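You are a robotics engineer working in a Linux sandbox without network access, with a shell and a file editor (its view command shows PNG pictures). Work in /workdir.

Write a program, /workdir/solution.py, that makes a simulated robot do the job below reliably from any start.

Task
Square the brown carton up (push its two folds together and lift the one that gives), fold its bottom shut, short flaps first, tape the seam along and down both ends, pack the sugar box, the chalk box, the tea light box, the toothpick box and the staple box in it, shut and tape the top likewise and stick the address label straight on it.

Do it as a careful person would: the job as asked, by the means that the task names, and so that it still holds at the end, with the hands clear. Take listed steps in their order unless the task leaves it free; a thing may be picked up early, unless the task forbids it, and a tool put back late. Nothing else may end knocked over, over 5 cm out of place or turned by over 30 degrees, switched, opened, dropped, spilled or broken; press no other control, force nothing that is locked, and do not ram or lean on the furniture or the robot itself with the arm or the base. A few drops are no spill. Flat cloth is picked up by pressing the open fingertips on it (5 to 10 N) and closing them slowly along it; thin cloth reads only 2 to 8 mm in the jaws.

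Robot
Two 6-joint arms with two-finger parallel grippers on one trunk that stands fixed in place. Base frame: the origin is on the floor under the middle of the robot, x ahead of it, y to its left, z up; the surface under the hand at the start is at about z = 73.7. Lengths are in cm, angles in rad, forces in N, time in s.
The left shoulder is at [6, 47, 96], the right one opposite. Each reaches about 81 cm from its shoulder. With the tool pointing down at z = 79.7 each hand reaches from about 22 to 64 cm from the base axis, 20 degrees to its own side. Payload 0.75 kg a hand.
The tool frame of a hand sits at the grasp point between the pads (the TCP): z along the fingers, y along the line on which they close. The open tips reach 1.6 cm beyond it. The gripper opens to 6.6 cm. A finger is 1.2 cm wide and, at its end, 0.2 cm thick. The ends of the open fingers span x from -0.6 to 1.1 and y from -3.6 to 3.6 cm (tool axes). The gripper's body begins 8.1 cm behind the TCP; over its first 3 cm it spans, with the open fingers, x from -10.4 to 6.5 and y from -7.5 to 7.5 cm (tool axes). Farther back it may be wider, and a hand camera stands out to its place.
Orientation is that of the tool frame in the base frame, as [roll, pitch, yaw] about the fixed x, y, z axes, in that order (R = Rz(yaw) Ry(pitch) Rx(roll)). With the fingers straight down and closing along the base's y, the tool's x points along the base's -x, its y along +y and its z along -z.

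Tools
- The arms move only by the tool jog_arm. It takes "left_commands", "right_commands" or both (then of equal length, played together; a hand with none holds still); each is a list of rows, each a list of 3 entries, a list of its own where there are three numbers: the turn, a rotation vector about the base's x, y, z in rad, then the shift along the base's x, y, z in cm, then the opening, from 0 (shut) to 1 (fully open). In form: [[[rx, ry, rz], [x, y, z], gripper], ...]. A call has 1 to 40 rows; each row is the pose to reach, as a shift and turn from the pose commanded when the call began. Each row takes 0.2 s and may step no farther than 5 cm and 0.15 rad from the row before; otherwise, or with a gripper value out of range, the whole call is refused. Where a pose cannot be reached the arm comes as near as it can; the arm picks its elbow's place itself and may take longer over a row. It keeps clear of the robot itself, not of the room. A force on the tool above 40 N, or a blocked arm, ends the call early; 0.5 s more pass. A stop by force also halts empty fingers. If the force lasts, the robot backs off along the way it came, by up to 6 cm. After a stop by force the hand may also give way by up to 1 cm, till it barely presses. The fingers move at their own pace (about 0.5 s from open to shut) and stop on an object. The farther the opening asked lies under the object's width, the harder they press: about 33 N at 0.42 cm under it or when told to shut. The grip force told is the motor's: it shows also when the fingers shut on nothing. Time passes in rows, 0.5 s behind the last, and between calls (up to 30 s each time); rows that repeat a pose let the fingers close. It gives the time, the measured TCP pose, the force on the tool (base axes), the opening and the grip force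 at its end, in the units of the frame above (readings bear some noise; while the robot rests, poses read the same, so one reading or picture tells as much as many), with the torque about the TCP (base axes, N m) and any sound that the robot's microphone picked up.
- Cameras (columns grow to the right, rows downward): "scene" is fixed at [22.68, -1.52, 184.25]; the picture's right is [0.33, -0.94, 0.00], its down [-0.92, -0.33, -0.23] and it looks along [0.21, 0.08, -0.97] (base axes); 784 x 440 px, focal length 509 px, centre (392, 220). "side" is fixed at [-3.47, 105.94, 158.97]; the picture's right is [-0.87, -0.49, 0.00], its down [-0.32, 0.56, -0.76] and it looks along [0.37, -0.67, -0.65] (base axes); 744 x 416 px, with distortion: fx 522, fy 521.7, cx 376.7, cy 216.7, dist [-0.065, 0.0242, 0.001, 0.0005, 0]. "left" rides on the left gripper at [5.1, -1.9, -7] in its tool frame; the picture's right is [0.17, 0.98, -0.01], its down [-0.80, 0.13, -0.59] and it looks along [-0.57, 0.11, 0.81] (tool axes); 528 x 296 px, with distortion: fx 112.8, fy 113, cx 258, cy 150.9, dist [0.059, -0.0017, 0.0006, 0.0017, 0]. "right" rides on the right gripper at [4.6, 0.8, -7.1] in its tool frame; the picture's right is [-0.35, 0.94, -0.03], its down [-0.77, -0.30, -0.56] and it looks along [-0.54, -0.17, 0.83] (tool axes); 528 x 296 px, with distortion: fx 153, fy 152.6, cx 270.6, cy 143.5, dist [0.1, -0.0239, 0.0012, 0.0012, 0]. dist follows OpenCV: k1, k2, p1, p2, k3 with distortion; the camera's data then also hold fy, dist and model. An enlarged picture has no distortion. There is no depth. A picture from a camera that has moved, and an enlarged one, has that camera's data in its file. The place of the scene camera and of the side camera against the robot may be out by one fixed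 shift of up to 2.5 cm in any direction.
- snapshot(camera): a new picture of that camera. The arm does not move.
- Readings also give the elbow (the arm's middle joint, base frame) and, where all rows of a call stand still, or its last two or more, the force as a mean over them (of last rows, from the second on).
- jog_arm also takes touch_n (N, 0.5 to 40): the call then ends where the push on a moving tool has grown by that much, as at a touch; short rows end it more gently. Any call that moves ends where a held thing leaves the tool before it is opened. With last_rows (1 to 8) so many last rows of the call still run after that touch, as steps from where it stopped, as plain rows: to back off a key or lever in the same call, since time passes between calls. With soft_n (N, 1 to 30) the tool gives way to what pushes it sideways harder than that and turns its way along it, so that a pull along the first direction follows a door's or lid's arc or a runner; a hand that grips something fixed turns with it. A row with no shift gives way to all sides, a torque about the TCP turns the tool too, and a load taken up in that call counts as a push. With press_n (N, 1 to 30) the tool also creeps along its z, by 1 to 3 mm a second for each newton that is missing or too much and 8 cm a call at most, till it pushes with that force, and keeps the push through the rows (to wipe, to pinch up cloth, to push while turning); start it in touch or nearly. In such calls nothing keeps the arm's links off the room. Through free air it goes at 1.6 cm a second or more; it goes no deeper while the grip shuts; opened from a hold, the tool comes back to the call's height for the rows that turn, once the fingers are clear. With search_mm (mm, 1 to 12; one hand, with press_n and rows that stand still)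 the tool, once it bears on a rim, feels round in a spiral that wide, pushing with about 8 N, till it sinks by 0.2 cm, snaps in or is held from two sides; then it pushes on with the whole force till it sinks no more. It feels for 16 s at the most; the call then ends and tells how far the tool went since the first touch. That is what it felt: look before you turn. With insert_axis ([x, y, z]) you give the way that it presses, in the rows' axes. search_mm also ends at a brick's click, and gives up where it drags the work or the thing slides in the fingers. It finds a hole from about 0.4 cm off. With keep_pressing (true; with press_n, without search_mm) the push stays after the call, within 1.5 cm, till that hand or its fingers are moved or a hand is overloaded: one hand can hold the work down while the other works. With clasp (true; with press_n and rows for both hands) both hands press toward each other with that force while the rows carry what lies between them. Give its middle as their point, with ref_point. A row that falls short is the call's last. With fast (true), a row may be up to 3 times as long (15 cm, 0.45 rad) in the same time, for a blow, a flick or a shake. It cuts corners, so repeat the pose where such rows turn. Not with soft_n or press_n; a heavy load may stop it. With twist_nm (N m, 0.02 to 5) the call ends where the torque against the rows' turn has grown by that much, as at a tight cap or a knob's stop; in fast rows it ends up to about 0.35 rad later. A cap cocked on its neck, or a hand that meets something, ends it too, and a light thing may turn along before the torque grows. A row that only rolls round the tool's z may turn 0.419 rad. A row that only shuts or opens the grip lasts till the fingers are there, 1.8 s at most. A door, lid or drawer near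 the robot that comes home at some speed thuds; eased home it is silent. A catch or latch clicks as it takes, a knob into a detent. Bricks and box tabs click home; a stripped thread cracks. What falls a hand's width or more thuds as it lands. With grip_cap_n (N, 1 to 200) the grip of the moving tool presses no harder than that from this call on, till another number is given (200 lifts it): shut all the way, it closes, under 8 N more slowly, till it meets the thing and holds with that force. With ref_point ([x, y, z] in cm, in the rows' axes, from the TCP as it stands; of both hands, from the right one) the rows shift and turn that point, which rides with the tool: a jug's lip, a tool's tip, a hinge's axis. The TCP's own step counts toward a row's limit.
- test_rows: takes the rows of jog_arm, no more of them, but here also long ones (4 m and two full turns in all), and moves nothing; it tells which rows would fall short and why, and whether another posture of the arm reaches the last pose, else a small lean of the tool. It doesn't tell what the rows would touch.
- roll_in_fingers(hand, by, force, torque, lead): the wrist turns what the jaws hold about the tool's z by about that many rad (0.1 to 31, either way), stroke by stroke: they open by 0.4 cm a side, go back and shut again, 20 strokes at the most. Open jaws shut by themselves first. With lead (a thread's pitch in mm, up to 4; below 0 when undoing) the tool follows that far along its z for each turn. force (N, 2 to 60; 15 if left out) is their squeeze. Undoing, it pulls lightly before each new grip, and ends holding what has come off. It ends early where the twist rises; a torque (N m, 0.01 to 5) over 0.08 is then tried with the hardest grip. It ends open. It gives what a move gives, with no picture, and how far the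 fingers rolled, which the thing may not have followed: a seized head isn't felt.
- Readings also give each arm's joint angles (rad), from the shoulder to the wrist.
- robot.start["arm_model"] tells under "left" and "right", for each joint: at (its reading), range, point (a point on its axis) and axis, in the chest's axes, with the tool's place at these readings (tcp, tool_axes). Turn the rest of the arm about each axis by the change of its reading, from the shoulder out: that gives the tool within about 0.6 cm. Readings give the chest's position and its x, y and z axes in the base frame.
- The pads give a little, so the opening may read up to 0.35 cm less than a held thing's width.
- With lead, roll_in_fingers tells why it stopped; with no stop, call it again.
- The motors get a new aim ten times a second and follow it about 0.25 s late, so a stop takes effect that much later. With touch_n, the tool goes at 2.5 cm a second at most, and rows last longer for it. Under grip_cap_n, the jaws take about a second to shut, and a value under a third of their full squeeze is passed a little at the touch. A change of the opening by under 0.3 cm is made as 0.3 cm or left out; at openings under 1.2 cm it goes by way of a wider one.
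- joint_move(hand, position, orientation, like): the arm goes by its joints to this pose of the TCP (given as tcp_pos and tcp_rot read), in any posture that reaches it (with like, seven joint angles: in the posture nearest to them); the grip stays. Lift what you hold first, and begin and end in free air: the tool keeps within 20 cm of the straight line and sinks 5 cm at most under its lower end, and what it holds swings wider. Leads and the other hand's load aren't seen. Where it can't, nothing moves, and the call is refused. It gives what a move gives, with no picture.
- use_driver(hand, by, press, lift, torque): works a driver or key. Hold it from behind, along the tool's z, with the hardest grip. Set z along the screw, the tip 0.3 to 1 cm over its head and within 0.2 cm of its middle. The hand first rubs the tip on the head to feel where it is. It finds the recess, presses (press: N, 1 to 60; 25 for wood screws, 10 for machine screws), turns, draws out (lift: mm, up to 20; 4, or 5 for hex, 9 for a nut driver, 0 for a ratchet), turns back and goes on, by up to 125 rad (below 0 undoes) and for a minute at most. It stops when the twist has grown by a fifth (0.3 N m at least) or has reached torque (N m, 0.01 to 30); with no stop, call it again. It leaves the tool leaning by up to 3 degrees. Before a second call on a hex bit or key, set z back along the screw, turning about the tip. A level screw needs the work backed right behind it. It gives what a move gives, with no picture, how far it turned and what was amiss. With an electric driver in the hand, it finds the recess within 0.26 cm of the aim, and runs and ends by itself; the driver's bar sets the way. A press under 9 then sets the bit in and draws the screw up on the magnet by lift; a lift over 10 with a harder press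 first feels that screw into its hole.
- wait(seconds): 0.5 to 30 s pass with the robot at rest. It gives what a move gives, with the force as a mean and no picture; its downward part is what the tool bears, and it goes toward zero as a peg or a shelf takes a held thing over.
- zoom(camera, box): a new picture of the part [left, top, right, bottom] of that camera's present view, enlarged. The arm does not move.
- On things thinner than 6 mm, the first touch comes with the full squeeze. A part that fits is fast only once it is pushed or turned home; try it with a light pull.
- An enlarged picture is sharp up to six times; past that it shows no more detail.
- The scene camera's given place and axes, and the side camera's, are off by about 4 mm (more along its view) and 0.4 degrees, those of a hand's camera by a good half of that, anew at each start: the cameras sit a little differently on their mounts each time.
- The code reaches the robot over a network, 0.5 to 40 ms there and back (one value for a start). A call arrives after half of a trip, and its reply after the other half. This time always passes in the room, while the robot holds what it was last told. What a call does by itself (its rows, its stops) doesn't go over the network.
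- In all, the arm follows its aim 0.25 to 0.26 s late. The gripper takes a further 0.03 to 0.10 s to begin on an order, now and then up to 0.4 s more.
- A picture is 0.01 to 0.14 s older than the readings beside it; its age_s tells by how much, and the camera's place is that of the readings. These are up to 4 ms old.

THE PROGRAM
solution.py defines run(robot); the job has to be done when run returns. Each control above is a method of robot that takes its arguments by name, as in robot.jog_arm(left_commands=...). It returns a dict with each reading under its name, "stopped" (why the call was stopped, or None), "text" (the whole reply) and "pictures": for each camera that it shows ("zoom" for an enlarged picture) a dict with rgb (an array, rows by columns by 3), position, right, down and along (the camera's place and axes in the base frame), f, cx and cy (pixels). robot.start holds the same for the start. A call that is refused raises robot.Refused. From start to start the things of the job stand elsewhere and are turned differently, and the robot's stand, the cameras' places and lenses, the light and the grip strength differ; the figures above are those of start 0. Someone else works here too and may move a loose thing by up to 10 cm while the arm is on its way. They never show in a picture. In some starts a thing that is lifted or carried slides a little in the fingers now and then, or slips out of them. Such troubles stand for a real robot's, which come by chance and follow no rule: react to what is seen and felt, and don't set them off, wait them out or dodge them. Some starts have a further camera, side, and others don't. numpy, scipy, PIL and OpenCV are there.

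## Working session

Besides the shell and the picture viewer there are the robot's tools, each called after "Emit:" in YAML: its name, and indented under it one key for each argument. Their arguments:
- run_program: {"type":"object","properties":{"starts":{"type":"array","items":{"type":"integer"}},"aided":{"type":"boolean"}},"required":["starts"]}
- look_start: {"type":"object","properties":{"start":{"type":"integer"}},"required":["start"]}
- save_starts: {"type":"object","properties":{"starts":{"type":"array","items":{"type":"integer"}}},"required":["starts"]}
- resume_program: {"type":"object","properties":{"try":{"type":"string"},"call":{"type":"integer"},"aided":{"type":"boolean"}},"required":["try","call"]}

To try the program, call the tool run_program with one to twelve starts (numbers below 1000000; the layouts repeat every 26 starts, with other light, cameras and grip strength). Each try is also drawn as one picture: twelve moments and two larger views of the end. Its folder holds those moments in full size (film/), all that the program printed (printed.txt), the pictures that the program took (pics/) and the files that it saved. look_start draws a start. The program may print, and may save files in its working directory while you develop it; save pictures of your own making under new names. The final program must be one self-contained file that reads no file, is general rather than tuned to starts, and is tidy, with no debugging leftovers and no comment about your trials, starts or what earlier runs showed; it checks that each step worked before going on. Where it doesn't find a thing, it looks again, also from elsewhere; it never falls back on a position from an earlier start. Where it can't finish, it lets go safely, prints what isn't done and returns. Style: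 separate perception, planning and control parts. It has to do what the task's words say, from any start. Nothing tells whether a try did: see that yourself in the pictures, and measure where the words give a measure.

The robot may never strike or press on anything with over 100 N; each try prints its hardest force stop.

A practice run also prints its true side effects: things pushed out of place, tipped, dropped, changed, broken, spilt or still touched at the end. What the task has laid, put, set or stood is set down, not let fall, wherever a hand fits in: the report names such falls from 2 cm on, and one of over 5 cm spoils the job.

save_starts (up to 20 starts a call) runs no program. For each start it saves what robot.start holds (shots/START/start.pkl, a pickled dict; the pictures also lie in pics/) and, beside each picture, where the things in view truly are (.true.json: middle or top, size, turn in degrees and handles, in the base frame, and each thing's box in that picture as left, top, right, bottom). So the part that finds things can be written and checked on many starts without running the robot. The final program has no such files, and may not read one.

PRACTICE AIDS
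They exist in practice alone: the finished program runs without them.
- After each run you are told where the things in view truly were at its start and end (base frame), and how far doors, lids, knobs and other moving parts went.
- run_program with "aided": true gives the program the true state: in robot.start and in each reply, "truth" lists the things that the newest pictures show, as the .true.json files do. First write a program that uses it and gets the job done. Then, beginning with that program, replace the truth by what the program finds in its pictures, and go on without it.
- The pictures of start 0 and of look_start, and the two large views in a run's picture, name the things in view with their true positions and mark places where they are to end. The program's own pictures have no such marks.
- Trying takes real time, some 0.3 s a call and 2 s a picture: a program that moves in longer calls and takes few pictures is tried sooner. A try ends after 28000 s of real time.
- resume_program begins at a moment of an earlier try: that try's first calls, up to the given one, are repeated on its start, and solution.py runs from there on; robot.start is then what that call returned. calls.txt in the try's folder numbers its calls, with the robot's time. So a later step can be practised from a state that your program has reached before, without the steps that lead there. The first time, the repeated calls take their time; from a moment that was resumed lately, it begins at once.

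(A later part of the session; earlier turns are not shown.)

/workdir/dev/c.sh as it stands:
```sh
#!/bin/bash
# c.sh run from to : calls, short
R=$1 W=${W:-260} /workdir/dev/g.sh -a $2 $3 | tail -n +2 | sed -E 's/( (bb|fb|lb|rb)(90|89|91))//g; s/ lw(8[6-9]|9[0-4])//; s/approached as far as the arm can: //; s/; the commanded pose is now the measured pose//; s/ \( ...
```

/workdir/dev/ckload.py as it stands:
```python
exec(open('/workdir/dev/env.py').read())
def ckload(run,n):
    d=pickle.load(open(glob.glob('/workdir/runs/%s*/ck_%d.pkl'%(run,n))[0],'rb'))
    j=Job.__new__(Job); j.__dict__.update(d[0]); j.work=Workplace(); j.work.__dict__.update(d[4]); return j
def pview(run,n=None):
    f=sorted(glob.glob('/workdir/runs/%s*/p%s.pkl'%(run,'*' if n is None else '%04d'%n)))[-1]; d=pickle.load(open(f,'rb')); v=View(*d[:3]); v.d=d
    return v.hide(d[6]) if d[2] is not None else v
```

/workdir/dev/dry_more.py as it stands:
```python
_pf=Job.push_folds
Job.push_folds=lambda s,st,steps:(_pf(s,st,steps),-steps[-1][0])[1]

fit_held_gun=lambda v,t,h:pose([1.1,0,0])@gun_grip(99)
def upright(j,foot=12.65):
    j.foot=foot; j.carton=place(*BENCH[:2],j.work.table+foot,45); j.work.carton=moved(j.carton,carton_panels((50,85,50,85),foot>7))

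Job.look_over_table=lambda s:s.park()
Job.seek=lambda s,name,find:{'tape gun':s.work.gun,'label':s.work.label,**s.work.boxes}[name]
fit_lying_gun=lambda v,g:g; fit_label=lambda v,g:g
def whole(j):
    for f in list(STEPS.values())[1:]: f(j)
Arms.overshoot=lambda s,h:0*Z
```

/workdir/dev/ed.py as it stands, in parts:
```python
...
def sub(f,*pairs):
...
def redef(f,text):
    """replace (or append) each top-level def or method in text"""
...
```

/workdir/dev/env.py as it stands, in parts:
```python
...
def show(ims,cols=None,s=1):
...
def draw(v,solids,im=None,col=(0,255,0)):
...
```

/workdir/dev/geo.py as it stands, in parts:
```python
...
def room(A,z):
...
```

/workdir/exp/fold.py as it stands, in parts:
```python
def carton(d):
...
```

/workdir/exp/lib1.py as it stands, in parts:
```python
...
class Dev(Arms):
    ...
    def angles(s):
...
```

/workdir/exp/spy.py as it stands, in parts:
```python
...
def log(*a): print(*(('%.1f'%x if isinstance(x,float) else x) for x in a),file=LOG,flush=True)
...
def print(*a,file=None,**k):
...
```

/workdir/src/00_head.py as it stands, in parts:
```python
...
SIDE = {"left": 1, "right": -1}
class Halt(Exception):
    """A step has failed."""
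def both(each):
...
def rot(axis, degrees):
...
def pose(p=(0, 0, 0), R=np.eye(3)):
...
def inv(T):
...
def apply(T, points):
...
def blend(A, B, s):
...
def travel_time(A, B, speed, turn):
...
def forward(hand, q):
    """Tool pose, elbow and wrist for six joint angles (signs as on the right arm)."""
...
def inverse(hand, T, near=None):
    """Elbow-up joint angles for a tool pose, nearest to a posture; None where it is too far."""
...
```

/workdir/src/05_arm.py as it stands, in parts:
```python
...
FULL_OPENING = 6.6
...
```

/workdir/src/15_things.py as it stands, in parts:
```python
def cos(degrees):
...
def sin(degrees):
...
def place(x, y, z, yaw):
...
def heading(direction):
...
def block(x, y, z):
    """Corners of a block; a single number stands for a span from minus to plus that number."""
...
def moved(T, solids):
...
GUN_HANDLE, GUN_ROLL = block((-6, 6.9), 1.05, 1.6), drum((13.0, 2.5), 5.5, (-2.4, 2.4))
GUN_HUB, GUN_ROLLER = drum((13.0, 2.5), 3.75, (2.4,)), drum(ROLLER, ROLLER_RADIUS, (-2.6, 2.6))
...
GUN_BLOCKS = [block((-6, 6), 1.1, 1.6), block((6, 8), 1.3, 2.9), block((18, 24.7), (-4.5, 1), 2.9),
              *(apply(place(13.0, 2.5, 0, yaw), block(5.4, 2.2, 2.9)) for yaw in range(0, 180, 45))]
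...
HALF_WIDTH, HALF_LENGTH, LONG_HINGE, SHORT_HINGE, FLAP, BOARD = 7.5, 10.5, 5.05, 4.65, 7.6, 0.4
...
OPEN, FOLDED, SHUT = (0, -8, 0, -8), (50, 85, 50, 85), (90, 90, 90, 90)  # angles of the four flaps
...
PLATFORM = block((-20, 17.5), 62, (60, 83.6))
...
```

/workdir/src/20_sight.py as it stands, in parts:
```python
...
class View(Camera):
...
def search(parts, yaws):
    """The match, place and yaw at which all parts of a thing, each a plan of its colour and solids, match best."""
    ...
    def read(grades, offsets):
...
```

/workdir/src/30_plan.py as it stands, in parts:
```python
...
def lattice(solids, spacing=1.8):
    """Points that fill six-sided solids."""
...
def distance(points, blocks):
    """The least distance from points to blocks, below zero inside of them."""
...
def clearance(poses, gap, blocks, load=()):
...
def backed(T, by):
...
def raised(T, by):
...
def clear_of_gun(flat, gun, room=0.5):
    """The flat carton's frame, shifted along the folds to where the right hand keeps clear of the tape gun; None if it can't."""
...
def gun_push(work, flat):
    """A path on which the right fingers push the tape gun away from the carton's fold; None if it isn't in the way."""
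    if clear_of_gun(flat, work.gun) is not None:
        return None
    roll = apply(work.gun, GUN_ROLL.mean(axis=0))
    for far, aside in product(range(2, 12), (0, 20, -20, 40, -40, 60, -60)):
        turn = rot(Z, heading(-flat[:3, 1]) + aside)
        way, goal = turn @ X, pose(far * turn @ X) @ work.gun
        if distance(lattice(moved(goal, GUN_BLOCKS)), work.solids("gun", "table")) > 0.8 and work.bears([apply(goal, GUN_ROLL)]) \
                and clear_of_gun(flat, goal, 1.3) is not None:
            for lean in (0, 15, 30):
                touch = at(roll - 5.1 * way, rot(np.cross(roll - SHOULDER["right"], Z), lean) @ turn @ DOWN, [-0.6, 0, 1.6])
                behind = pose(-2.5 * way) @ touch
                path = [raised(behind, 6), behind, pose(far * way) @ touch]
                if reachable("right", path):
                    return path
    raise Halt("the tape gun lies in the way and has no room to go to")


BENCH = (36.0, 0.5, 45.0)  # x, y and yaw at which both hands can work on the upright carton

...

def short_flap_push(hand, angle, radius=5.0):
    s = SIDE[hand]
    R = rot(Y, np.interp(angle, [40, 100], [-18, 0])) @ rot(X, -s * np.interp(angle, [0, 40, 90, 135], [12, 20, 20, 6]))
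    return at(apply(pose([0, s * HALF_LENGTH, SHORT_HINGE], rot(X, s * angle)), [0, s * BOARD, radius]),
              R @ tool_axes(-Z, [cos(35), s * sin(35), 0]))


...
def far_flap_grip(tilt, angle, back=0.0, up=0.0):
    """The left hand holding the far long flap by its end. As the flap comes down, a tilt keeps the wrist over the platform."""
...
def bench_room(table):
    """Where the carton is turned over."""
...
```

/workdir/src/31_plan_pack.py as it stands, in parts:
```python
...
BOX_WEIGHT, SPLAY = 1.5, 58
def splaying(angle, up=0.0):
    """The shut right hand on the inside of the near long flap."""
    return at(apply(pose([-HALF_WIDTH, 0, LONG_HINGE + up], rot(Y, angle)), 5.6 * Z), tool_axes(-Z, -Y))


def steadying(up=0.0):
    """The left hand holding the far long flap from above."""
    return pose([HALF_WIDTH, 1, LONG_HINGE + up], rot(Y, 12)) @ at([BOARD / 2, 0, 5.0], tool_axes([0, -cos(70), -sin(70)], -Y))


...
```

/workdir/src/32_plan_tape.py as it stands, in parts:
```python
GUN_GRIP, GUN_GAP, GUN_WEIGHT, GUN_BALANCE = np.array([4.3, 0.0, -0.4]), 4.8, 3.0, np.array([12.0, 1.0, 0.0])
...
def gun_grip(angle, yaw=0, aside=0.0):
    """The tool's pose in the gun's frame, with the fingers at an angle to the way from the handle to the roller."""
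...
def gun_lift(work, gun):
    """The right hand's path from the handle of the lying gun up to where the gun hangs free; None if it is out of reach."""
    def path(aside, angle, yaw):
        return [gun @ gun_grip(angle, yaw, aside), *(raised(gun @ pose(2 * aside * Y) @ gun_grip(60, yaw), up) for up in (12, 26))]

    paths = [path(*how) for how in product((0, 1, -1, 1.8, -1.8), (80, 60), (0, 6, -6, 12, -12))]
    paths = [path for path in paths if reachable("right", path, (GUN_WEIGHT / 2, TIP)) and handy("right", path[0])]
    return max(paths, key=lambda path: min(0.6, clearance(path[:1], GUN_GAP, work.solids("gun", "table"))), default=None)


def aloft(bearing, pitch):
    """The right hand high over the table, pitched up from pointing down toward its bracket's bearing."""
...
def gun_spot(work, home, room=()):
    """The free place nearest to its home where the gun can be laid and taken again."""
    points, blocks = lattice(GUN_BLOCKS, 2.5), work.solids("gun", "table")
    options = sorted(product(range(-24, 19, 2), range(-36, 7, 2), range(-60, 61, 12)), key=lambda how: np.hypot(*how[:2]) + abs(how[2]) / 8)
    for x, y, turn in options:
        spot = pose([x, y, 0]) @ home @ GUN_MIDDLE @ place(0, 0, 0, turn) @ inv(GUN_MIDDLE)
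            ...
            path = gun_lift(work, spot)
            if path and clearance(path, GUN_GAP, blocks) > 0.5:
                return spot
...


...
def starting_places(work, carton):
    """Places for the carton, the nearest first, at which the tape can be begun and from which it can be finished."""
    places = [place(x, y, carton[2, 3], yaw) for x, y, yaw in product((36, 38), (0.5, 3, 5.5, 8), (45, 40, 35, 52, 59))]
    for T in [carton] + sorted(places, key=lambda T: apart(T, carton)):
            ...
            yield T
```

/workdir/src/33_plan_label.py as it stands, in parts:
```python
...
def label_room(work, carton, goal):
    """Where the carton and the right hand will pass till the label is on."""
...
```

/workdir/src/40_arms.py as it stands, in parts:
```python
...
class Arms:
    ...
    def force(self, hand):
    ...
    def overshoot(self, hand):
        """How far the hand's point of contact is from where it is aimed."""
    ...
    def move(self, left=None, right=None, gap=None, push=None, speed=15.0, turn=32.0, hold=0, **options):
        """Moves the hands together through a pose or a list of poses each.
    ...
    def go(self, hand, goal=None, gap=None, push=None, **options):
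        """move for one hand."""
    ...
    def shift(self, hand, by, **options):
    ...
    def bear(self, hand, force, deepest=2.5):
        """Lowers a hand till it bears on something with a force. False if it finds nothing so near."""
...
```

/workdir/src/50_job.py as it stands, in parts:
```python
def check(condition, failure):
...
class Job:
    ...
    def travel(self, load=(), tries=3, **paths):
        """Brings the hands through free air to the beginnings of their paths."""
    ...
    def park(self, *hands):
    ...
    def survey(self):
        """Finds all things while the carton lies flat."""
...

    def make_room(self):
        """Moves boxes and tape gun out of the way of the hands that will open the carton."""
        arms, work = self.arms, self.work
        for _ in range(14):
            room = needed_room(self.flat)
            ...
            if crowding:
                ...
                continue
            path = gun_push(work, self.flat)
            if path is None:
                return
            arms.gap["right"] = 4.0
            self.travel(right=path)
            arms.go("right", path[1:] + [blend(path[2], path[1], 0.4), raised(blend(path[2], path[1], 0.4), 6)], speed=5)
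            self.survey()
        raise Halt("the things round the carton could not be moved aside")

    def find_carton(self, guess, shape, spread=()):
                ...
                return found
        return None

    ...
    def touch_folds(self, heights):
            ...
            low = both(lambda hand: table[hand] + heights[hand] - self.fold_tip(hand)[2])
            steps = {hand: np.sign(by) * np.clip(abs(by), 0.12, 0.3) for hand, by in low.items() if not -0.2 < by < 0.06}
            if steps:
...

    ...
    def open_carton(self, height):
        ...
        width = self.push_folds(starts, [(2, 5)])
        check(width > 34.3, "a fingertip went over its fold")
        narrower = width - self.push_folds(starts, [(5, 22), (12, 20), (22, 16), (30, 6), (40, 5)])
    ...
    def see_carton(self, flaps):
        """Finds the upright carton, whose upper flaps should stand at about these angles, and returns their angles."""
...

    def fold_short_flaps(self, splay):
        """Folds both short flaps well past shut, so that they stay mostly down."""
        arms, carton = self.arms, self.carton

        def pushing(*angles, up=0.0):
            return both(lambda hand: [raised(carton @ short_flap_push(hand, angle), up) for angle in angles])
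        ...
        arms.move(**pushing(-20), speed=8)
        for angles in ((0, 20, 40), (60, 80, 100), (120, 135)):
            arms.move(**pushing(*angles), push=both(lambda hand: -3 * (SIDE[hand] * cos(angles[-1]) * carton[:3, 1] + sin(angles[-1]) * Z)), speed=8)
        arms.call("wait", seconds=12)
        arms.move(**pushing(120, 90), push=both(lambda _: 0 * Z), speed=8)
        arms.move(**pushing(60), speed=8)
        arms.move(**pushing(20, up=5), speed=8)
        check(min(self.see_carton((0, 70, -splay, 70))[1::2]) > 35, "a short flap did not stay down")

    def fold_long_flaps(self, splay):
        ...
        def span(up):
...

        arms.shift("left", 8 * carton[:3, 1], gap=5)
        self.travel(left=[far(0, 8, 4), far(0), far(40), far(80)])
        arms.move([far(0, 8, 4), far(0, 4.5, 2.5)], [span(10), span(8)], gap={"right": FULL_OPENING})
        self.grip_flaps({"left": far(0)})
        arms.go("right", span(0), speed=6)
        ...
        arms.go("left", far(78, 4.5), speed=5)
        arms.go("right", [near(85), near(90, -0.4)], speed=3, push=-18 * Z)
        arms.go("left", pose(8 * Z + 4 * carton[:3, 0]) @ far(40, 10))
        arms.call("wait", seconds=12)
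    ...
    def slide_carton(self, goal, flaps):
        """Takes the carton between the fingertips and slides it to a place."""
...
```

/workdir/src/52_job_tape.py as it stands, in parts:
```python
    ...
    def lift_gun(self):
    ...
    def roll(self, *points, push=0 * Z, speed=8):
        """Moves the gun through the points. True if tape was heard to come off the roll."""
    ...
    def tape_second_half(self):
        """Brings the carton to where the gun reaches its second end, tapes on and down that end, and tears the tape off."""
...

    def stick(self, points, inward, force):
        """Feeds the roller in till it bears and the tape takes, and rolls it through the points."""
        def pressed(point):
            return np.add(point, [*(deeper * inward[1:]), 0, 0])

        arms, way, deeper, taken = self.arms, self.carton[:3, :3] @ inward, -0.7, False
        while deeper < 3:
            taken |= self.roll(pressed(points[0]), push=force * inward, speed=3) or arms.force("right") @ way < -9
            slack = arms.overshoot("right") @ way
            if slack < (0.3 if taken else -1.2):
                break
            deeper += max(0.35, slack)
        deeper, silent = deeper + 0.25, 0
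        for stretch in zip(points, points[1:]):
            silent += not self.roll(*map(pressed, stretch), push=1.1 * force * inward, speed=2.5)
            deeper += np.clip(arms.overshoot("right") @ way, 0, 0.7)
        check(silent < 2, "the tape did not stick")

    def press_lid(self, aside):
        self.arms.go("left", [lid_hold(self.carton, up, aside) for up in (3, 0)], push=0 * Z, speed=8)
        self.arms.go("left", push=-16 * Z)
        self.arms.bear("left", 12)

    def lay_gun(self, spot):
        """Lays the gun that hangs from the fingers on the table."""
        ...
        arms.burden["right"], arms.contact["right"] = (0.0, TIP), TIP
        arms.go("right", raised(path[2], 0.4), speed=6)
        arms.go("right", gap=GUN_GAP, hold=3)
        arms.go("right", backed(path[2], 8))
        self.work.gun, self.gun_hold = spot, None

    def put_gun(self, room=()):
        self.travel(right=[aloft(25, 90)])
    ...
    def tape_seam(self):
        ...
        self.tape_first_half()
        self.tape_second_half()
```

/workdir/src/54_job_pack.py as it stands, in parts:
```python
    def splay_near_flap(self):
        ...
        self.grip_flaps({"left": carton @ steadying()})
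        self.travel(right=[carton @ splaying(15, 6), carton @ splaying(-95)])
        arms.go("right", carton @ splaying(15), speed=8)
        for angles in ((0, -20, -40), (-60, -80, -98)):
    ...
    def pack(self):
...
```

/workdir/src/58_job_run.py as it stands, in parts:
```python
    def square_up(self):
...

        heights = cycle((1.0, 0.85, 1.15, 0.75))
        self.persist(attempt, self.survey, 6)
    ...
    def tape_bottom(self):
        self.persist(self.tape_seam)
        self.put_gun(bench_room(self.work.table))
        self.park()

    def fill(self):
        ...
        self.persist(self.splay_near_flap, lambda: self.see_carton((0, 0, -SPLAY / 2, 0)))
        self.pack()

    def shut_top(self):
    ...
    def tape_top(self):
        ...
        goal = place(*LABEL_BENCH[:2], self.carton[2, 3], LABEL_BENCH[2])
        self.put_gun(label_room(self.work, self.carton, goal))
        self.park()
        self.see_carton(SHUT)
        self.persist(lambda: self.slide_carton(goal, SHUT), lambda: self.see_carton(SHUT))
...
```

```bash
cd /workdir && cat > dev/short.py <<'E'
import re,glob,sys
for f in sorted(g for p in sys.argv[1:] for g in glob.glob('/workdir/runs/%s*/log.txt'%p)):
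    L=[l for l in open(f)]; o=[]
    for k in 'bt':
        i=next((i for i,l in enumerate(L) if l[0]=='#' and re.search(r' [lr]%s(1[5-9]|[2-8]\d) '%k,l)),None)
        if i is None: continue
        for l in L[i:i+int(sys.argv[0] and 2)]:
            o.append(' '.join('%s%.1f/%.0f'%(h,(float(e.split()[0])-float(e.split()[1]))*.707*(1 if h=='l' else -1),abs(int(F.split()[0])-int(F.split()[1]))*.707) for h,e,F in re.findall(r' ([lr]) \[.*?\] e \[(.*?)\] F \[(.*?)\]',l))+' '+','.join(re.findall(r' [lr]%s(-?\d+)'%k,l)))
    if o: print(f.split('/')[3][:3],f.split('/')[3][9:],' | '.join(o))
E
python3 dev/short.py 106 108 109 113; cat > /tmp/a.py <<'E'
exec(open('/workdir/dev/ckload.py').read())
j=ckload('113_start10',279); w=j.work; spot=w.gun; w.gun=None
print(j.carton[:3,3],np.vstack(w.carton).mean(0),spot[:3,3],heading(spot[:3,0]),j.gun_home[:3,3],heading(j.gun_home[:3,0]))
path=gun_lift(w,spot); print(inv(spot)@path[0])
for T in path+[blend(path[0],path[1],.5)]: print(clearance([T],2,w.carton),distance(lattice(moved(T@inv(gun_grip(25)),GUN_BLOCKS)),w.carton))
print(distance(lattice(moved(spot,GUN_BLOCKS)),w.carton))
v=pview('113_start10',281); print(v.d[3]['red tape gun']); im=draw(v,moved(spot,[GUN_HANDLE,GUN_ROLL,GUN_ROLLER])+w.carton)
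show([im],s=.8)
E
python3 /tmp/a.py
```

```text
106 16 l-0.4/4 r-1.6/6 31,38 | l-0.1/1 r-1.3/3 100,97 | l-0.2/5 r-1.1/4 41,33 | l-0.1/6 r-0.6/1 98,94
106 8 l-0.4/4 r-1.6/5 44,23 | l-0.1/5 r-0.9/1 98,92
108 8 l-0.1/3 r-1.5/5 35,35 | l-0.1/5 r-1.3/1 99,93 | l-0.3/3 r-1.2/4 39,29 | l-0.1/6 r-0.6/1 97,92
109 10 l-0.2/4 r-1.3/5 30,35 | l-0.1/1 r-0.8/1 95,94
109 19 l-0.3/4 r-1.7/5 36,31 | l-0.3/4 r-1.2/3 98,97
109 3 l-0.4/4 r-1.8/6 46,23 | l-0.2/5 r-1.4/2 99,97 | l-0.3/4 r-1.2/6 40,31 | l-0.1/7 r-0.8/2 96,97
109 8 l-0.5/5 r-1.7/6 44,24 | l0.0/7 r-1.3/2 98,94 | l-0.3/4 r-0.9/4 40,32 | l-0.1/6 r-0.4/1 95,94
113 10 l-0.3/4 r-1.5/6 36,28 | l0.0/3 r-1.2/3 94,94
113 21 l-0.4/4 r-1.7/5 41,27 | l-0.2/3 r-1.1/2 97,92 | l-0.4/3 r-1.1/5 40,34 | l-0.2/6 r-0.6/1 96,92
113 3 l-0.3/3 r-1.9/6 51,16 | l-0.2/2 r-0.4/1 36,7
113 8 l-0.4/6 r-1.4/5 34,37 | l0.1/6 r-1.5/2 100,92
[45.13 -7.74 87.19] [45.13 -7.74 87.81] [ 52.38 -24.15  77.44] 19.607322410300927 [ 51.15 -20.4   77.44] -4.392677589699074
[[ 0.96 -0.21  0.17  4.3 ]
 [-0.22 -0.97  0.08 -0.15]
 [ 0.15 -0.12 -0.98 -0.4 ]
 [ 0.    0.    0.    1.  ]]
0.789705337369881 3.443674562604791
2.297892272695014 4.142800910890537
12.802256415174393 7.8182006274261875
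0.20009013050537777 3.408473339016255
3.5050120522579267
{'name': 'red tape gun', 'centre': [60.6, -21.2, 77.5], 'size': [30.7, 12.5, 5.8], 'yaw': 6.0, 'tilt': 0, 'foot_top_z': [74.6, 80.4], 'handles': [[51.5, -23.9, 77.5]]}
```

View /workdir/view/a.png

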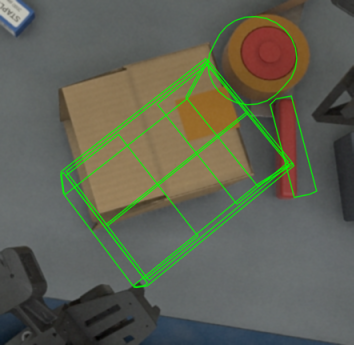

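```bash
cd /workdir && cat dev/ed.py; cat dev/dry2.py; cat > /tmp/a.py <<'E'
exec(open('/workdir/dev/ckload.py').read())
for name,c in (('21 fail',place(33.5,-1.8,79.1,45)),('8 ok',place(36,.5,78.6,45)),('8 x37.5',place(37.5,.5,78.6,45)),('8 yaw50',place(35,.5,78.6,50)),('8 yaw41',place(36,.5,78.6,41))):
  for tilt in (12,18):
    o=[]
    for how in ((60,),(68,),(80,),(78,4.5)):
        T=c@far_flap_grip(tilt,*how); q=inverse('left',T); w=forward('left',q)[2]
        o.append('%s %.1f %.1f'%(w[[0,2]].round(1),clearance([T],0.,[PLATFORM]),distance(w[None],[PLATFORM])))
    print(name,tilt,' | '.join(o))
E
python3 /tmp/a.py
```

```text
import re
def sub(f,*pairs):
    f='/workdir/'+f; s=open(f).read()
    for a,b in pairs:
        assert a in s,a
        s=s.replace(a,b)
    open(f,'w').write(s)
def redef(f,text):
    """replace (or append) each top-level def or method in text"""
    f='/workdir/'+f; s=open(f).read(); ind='    ' if text.lstrip('\n').startswith('    ') else ''
    for part in re.split(r'\n(?=%sdef )'%ind,'\n'+text.strip('\n'))[1:]:
        name=re.match(r'\s*def (\w+)',part)[1]; part=part.rstrip('\n')+'\n'
        m=re.search(r'^%sdef %s\(.*\n(?:\n*%s    .*\n)*'%(ind,name,ind),s,re.M)
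        s=s[:m.start()]+part+s[m.end():] if m else s+('\n' if ind else '\n\n')+part
    open(f,'w').write(s)
def undef(f,*names):
    f='/workdir/'+f; s=open(f).read()
    for name in names:
        m=re.search(r'\n+^( *)def %s\(.*\n(?:\n*\1    .*\n)*'%name,s,re.M); s=s[:m.start()]+'\n'+s[m.end():]
    open(f,'w').write(s)
"""dry2.py 'j.step();...' k... : runs job steps on a fake robot"""
exec(open('/workdir/dev/env.py').read()); exec(open('/workdir/dev/work.py').read())
import traceback,types
class Fake:
    Refused=Exception
    def __init__(s):
        s.T=both(parked); s.q=both(lambda h:inverse(h,s.T[h])); s.g=both(lambda h:6.6); s.n=0; s.t=0; s.warn={}; s.start=s.read()
    def read(s):
        r=dict(text='',stopped=None,clock=s.t)
        for h in HANDS: r.update({h+'_tcp_pos':s.T[h][:3,3],h+'_tcp_rot':Rotation.from_matrix(s.T[h][:3,:3]).as_euler('xyz'),h+'_joint angles':np.insert(s.q[h]*MIRROR[h],2,0),h+'_opening':s.g[h],h+'_force':[0,0,30]})
        return r
    def joint_move(s,hand,position,orientation,like): s.T[hand]=pose(position,Rotation.from_euler('xyz',orientation).as_matrix()); return s.read()
    def wait(s,seconds): s.t+=seconds; return s.read()
    def jog_arm(s,**k):
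        s.n+=1; who=[f.name for f in traceback.extract_stack() if '50_' in f.filename and f.name not in('travel','<lambda>','<genexpr>')][-1:]
        for h in HANDS:
            O=s.T[h]
            for r,p,g in k.get(h+'_commands',[]):
                T=pose(O[:3,3]+p,Rotation.from_rotvec(r).as_matrix()@O[:3,:3]); assert travel_time(s.T[h],T,5,8.59)<=1,('row too long',s.q[h],inverse(h,T,s.q[h]))
                q=inverse(h,T,s.q[h]); m=np.minimum(q-JOINT_LOW,JOINT_HIGH-q)
                if m.min()<0.02: s.warn[(*who,h[0],'j%d'%m.argmin())]=round(m.min(),2)
                if np.abs(q-s.q[h]).max()>0.5: s.warn[(*who,h[0],'jump#%d'%s.n)]=(s.q[h][3:],q[3:])
                c=distance(lattice(arm_solids(h,q,6.6*g)[:-2],3),[PLATFORM]+j.work.sign+j.work.feeder)
                if c<0.3: s.warn[(*who,h[0],'hit')]=min(round(c,1),s.warn.get((*who,h[0],'hit'),9))
                s.T[h],s.q[h],s.g[h]=T,q,g*6.6
        s.t+=0.5+0.2*max(len(k.get(h+'_commands',[])) for h in HANDS); return s.read()
class NoSight:
    def __init__(s,*a): pass
    def __getattr__(s,n): return lambda *a,**k:s
Sight=NoSight; check=lambda *a:None
fit_carton=lambda v,g,shape,sp:(g,[0]*len(sp)); fit_arm=lambda *a:(np.zeros(6),pose(),pose()); find_box=lambda v,n,*a:j.work.boxes[n]
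Job.flat_unmoved=lambda s:True; Job.survey=lambda s:s.park()
_r,_g=raking,gun_push
def raking(w,n): p=_r(w,n); w.boxes[n]=pose((p[4]-p[1])[:3,3]*[.85,.85,0])@w.boxes[n]; return p
def gun_push(w,F):
    p=_g(w,F)
    if p: d=p[2][:3,3]-p[1][:3,3]; w.gun=pose(d-2*unit(d))@w.gun
    return p
if os.path.exists('/workdir/dev/dry_more.py'): exec(open('/workdir/dev/dry_more.py').read())
for k in map(int,sys.argv[2:]):
    r=Fake(); j=Job(r); j.work,j.flat=workplace(k); j.gun_home=j.work.gun
    try: exec(sys.argv[1])
    except Exception: print('FAIL',[(f.name,f.lineno) for f in traceback.extract_tb(sys.exc_info()[2])][2:8],traceback.format_exc().strip().split("\n")[-1])
    print(k,r.n,'calls %ds'%r.t,*['%s=%s'%('/'.join(a),b) for a,b in r.warn.items()])
21 fail 12 [12.9 92.4] 0.2 8.8 | [12.5 91.9] -0.5 8.3 | [11.6 90.6] -0.6 7.0 | [11.  97.4] 1.3 13.8
21 fail 18 [13.6 93.7] 0.5 10.1 | [13.2 93.6] 0.1 10.0 | [12.3 92.6] -0.7 9.0 | [ 13.8 102. ] 4.8 18.4
8 ok 12 [15.4 91.9] 1.7 8.3 | [15.  91.4] 1.7 7.8 | [14.1 90.1] 1.9 6.5 | [13.5 96.9] 1.4 13.3
8 ok 18 [16.1 93.2] 1.9 9.6 | [15.7 93.1] 1.7 9.5 | [14.8 92.1] 1.8 8.5 | [ 16.3 101.5] 4.6 17.9
8 x37.5 12 [16.9 91.9] 3.2 8.3 | [16.5 91.4] 3.2 7.8 | [15.6 90.1] 2.6 6.5 | [15.  96.9] 2.2 13.3
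8 x37.5 18 [17.6 93.2] 3.3 9.6 | [17.2 93.1] 3.2 9.5 | [16.3 92.1] 3.3 8.5 | [ 17.8 101.5] 5.3 17.9
8 yaw50 12 [12.8 91.9] 0.2 8.3 | [12.4 91.4] -0.2 7.8 | [11.6 90.1] -0.0 6.5 | [10.8 96.9] 0.8 13.3
8 yaw50 18 [13.4 93.2] 0.5 9.6 | [13.1 93.1] 0.0 9.5 | [12.3 92.1] -0.2 8.5 | [ 13.7 101.5] 4.3 17.9
8 yaw41 12 [16.9 91.9] 2.5 8.3 | [16.3 91.4] 2.5 7.8 | [15.4 90.1] 2.5 6.5 | [15.  96.9] 2.0 13.3
8 yaw41 18 [17.6 93.2] 2.7 9.6 | [17.1 93.1] 2.5 9.5 | [16.1 92.1] 2.7 8.5 | [ 17.7 101.5] 5.0 17.9
```

```bash
cd /workdir && python3 - <<'E'
exec(open('dev/ed.py').read())
sub('src/58_job_run.py',('(1.0, 0.85, 1.15, 0.75)','(0.78, 0.92, 0.65)'),
('''        self.put_gun(bench_room(self.work.table))
        self.park()''','''        self.put_gun(lambda: bench_room(self.work.table))'''),
('''        self.put_gun(label_room(self.work, self.carton, goal))
        self.park()
''','''        self.put_gun(lambda: label_room(self.work, self.carton, goal))
'''),('lambda: bench_room(self.work.table)','bench_room(self.work.table)'),('lambda: label_room(','label_room('),
('''        self.pack()
''','''        self.centre_carton((0, 0, -SPLAY, 0))
        self.pack()
'''))
sub('src/50_job.py',('not -0.2 < by < 0.06','not -0.14 < by < 0.1'),('width > 34.3','width > 35.3'),
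('''            path = gun_push(work, self.flat)
            if path is None:
                return
            arms.gap["right"] = 4.0
            self.travel(right=path)
            arms.go("right", path[1:] + [blend(path[2], path[1], 0.4), raised(blend(path[2], path[1], 0.4), 6)], speed=5)
            self.survey()
''','''            if clear_of_gun(self.flat, work.gun) is not None:
                return
            self.set_gun_aside()
            self.survey()
'''),('''open the carton."""
        arms, work = self.arms, self.work
''','''open the carton."""
        work = self.work
'''),
('''    def make_room(self):''','''    def set_gun_aside(self):
        """Pushes the tape gun away from the carton's fold or, where it has no room to slide, lays it elsewhere."""
        path = gun_push(self.work, self.flat)
        if path is None:
            self.lift_gun()
            self.lay_gun(gun_spot(self.work, self.gun_home, bench_room(self.work.table) + [apply(self.flat, block(6, (-24, -17), (0, 10)))]))
        else:
            self.arms.gap["right"], eased = 4.0, blend(path[2], path[1], 0.4)
            self.travel(right=path)
            self.arms.go("right", path[1:] + [eased, raised(eased, 6)], speed=5)

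    def make_room(self):'''),
('''        arms, carton = self.arms, self.carton

        def pushing(''','''        arms, carton = self.arms, self.centre_carton((0, -8, -splay, -8))

        def pushing('''),
('''        for angles in ((0, 20, 40), (60, 80, 100), (120, 135)):
            arms.move(**pushing(*angles), push=both(lambda hand: -3 * (SIDE[hand] * cos(angles[-1]) * carton[:3, 1] + sin(angles[-1]) * Z)), speed=8)
''','''        for angles, inward in (((-5, 10), 4.5), ((25, 40), 4.5), ((60, 80, 100), 1.5), ((120, 135), -2)):
            arms.move(**pushing(*angles), push=both(lambda hand: -SIDE[hand] * inward * carton[:3, 1] - 3 * sin(angles[-1]) * Z), speed=8)
'''),
('''        arms, carton = self.arms, self.carton

        def far(''','''        arms, carton = self.arms, self.centre_carton((0, 80, -splay, 80))

        def far('''),
('''        arms.shift("left", 8 * carton[:3, 1], gap=5)
        self.travel(left=[far(0, 8, 4), far(0), far(40), far(80)])
        arms.move([far(0, 8, 4), far(0, 4.5, 2.5)], [span(10), span(8)], gap={"right": FULL_OPENING})
''','''        arms.gap.update(left=5.0, right=FULL_OPENING)
        self.travel(left=[far(0, 8, 4), far(0), far(40), far(80)])
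        self.travel(right=[span(12), span(0)])
        arms.move(far(0, 4.5, 2.5), span(8))
'''),
('''        arms.move(**pushing(20, up=5), speed=8)
''','''        arms.move(**pushing(20, up=5), speed=8)
        self.park()
'''),
('''    def fold_short_flaps(self''','''    def centre_carton(self, flaps):
        """Slides the carton back to the bench if it has strayed. Returns its pose."""
        bench = place(*BENCH[:2], self.carton[2, 3], BENCH[2])
        if travel_time(self.carton, bench, 2, 6) > 1:
            self.slide_carton(bench, flaps)
        return self.carton

    def fold_short_flaps(self'''))
sub('src/30_plan.py',('''None if it isn't in the way."""
    if clear_of_gun(flat, work.gun) is not None:
        return None
''','''None if there is no room."""
'''),('''    raise Halt("the tape gun lies in the way and has no room to go to")''','    return None'),('BENCH = (36.0, 0.5, 45.0)','BENCH = (36.8, 1.0, 45.0)'),
('''def short_flap_push(hand, angle, radius=5.0):
    s = SIDE[hand]''','''def short_flap_push(hand, angle):
    s, radius = SIDE[hand], np.interp(angle, [25, 70], [5.7, 5.0])'''))
sub('src/31_plan_pack.py',('pose([-HALF_WIDTH, 0, LONG_HINGE + up]','pose([-HALF_WIDTH, -1.5, LONG_HINGE + up]'),('pose([HALF_WIDTH, 1, LONG_HINGE + up], rot(Y, 12))','pose([HALF_WIDTH, 2, LONG_HINGE + up], rot(Y, 4))'))
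sub('src/54_job_pack.py',('splaying(15, 6)','splaying(32, 7)'),('splaying(15), speed','splaying(32), speed'))
sub('src/32_plan_tape.py',('''        return [gun @ gun_grip(angle, yaw, aside), *(raised(gun @ pose(2 * aside * Y) @ gun_grip(60, yaw), up) for up in (12, 26))]
''','''        grip, hanging = gun @ gun_grip(angle, yaw, aside), raised(gun @ pose(3 * aside * Y) @ gun_grip(60, yaw), 12)
        return [grip, blend(grip, hanging, 0.5), hanging, raised(hanging, 14)]
'''),('min(0.6, clearance(path[:1], GUN_GAP','min(0.9, clearance(path[:3], GUN_GAP'),('clearance(path, GUN_GAP, blocks) > 0.5:','clearance(path, GUN_GAP, blocks) > 0.8 and clearance(path, GUN_GAP, work.carton) > 2.5:'),
('product((36, 38), (0.5, 3, 5.5, 8)','product((36.8, 38.5), (1, 3.3, 5.6, 8)'))
sub('src/52_job_tape.py',('raised(path[2], 0.4)','[path[2], raised(path[3], 0.4)]'),('backed(path[2], 8)','backed(path[3], 8)'),('''push=-16 * Z)
        self.arms.bear("left", 12)''','''push=-18 * Z)
        self.arms.bear("left", 15)'''),
('''        self.work.gun, self.gun_hold = spot, None
''','''        self.work.gun, self.gun_hold = spot, None
        self.park()
'''),
('''        self.tape_second_half()
''','''        self.tape_second_half()
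        self.travel(right=[aloft(25, 90)])
        self.see_carton(SHUT)
'''))
redef('src/52_job_tape.py','''
    def stick(self, points, inward, force):
        """Feeds the roller in till it bears and the tape takes, and rolls it through the points."""
        def pressed(point, deeper):
            return np.add(point, [*(deeper * inward[1:]), 0, 0])

        def feed(point, deeper, taken=False):
            while deeper < 3:
                taken |= self.roll(pressed(point, deeper), push=force * inward, speed=3) or arms.force("right") @ way < -9
                slack = arms.overshoot("right") @ way
                if slack < (0.3 if taken else -1.2):
                    break
                deeper += max(0.35, slack)
            return deeper

        arms, way = self.arms, self.carton[:3, :3] @ inward
        depth, silent = feed(points[0], -0.7) + 0.25, 0
        for start, end in zip(points, points[1:]):
            if self.roll(pressed(start, depth), pressed(end, depth), push=1.1 * force * inward, speed=2.5):
                depth += np.clip(arms.overshoot("right") @ way, 0, 0.7)
            else:
                depth, silent = feed(end, depth + 0.35), silent + 1
        check(silent < 2, "the tape did not stick")
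''')
E
cat dev/dry_more.py; dev/all.sh 'whole(j)' 2>&1 | cut -c1-1500; dev/c.sh 109_start3 489 492 | cut -c1-60
```

```text
_pf=Job.push_folds
Job.push_folds=lambda s,st,steps:(_pf(s,st,steps),-steps[-1][0])[1]

fit_held_gun=lambda v,t,h:pose([1.1,0,0])@gun_grip(99)
def upright(j,foot=12.65):
    j.foot=foot; j.carton=place(*BENCH[:2],j.work.table+foot,45); j.work.carton=moved(j.carton,carton_panels((50,85,50,85),foot>7))

Job.look_over_table=lambda s:s.park()
Job.seek=lambda s,name,find:{'tape gun':s.work.gun,'label':s.work.label,**s.work.boxes}[name]
fit_lying_gun=lambda v,g:g; fit_label=lambda v,g:g
def whole(j):
    for f in list(STEPS.values())[1:]: f(j)
Arms.overshoot=lambda s,h:0*Z
0;1;2;3 overbend/l/jump#45=(([-1.37, 0.21, -0.02]), ([-0.82, 0.24, -0.58])) upend/r/jump#53=(([-1.87, 0.21, 2.06]), ([-1.28, 0.21, 1.48]));4;5;6;7;8;9;10;11;12;13 lift_gun/r/hit=-0.1;14;15;16;17;18;19;20;21 reach_for_gun/r/hit=-0.1 lift_gun/r/hit=-0.5;22;23;24;25;
#489 r [56.5 -23.5 86.4] e [-.1 0 -.3] F [5 -4 -4] o 2.2 | b
#490 r [56.5 -23.7 86.7] e [-.1 -.1 -.3] F [7 -3 -12] o 2.2 
#491 r [56.7 -23.9 87] e [-.1 -.2 -.3] F [8 -3 -10] o 2.2 | 
 !491 heard: rip
r-_R
#492 r [57.4 -24.7 86.5] e [-.2 0 -.2] F [-2 -2 -1] o 2.2 | 
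```

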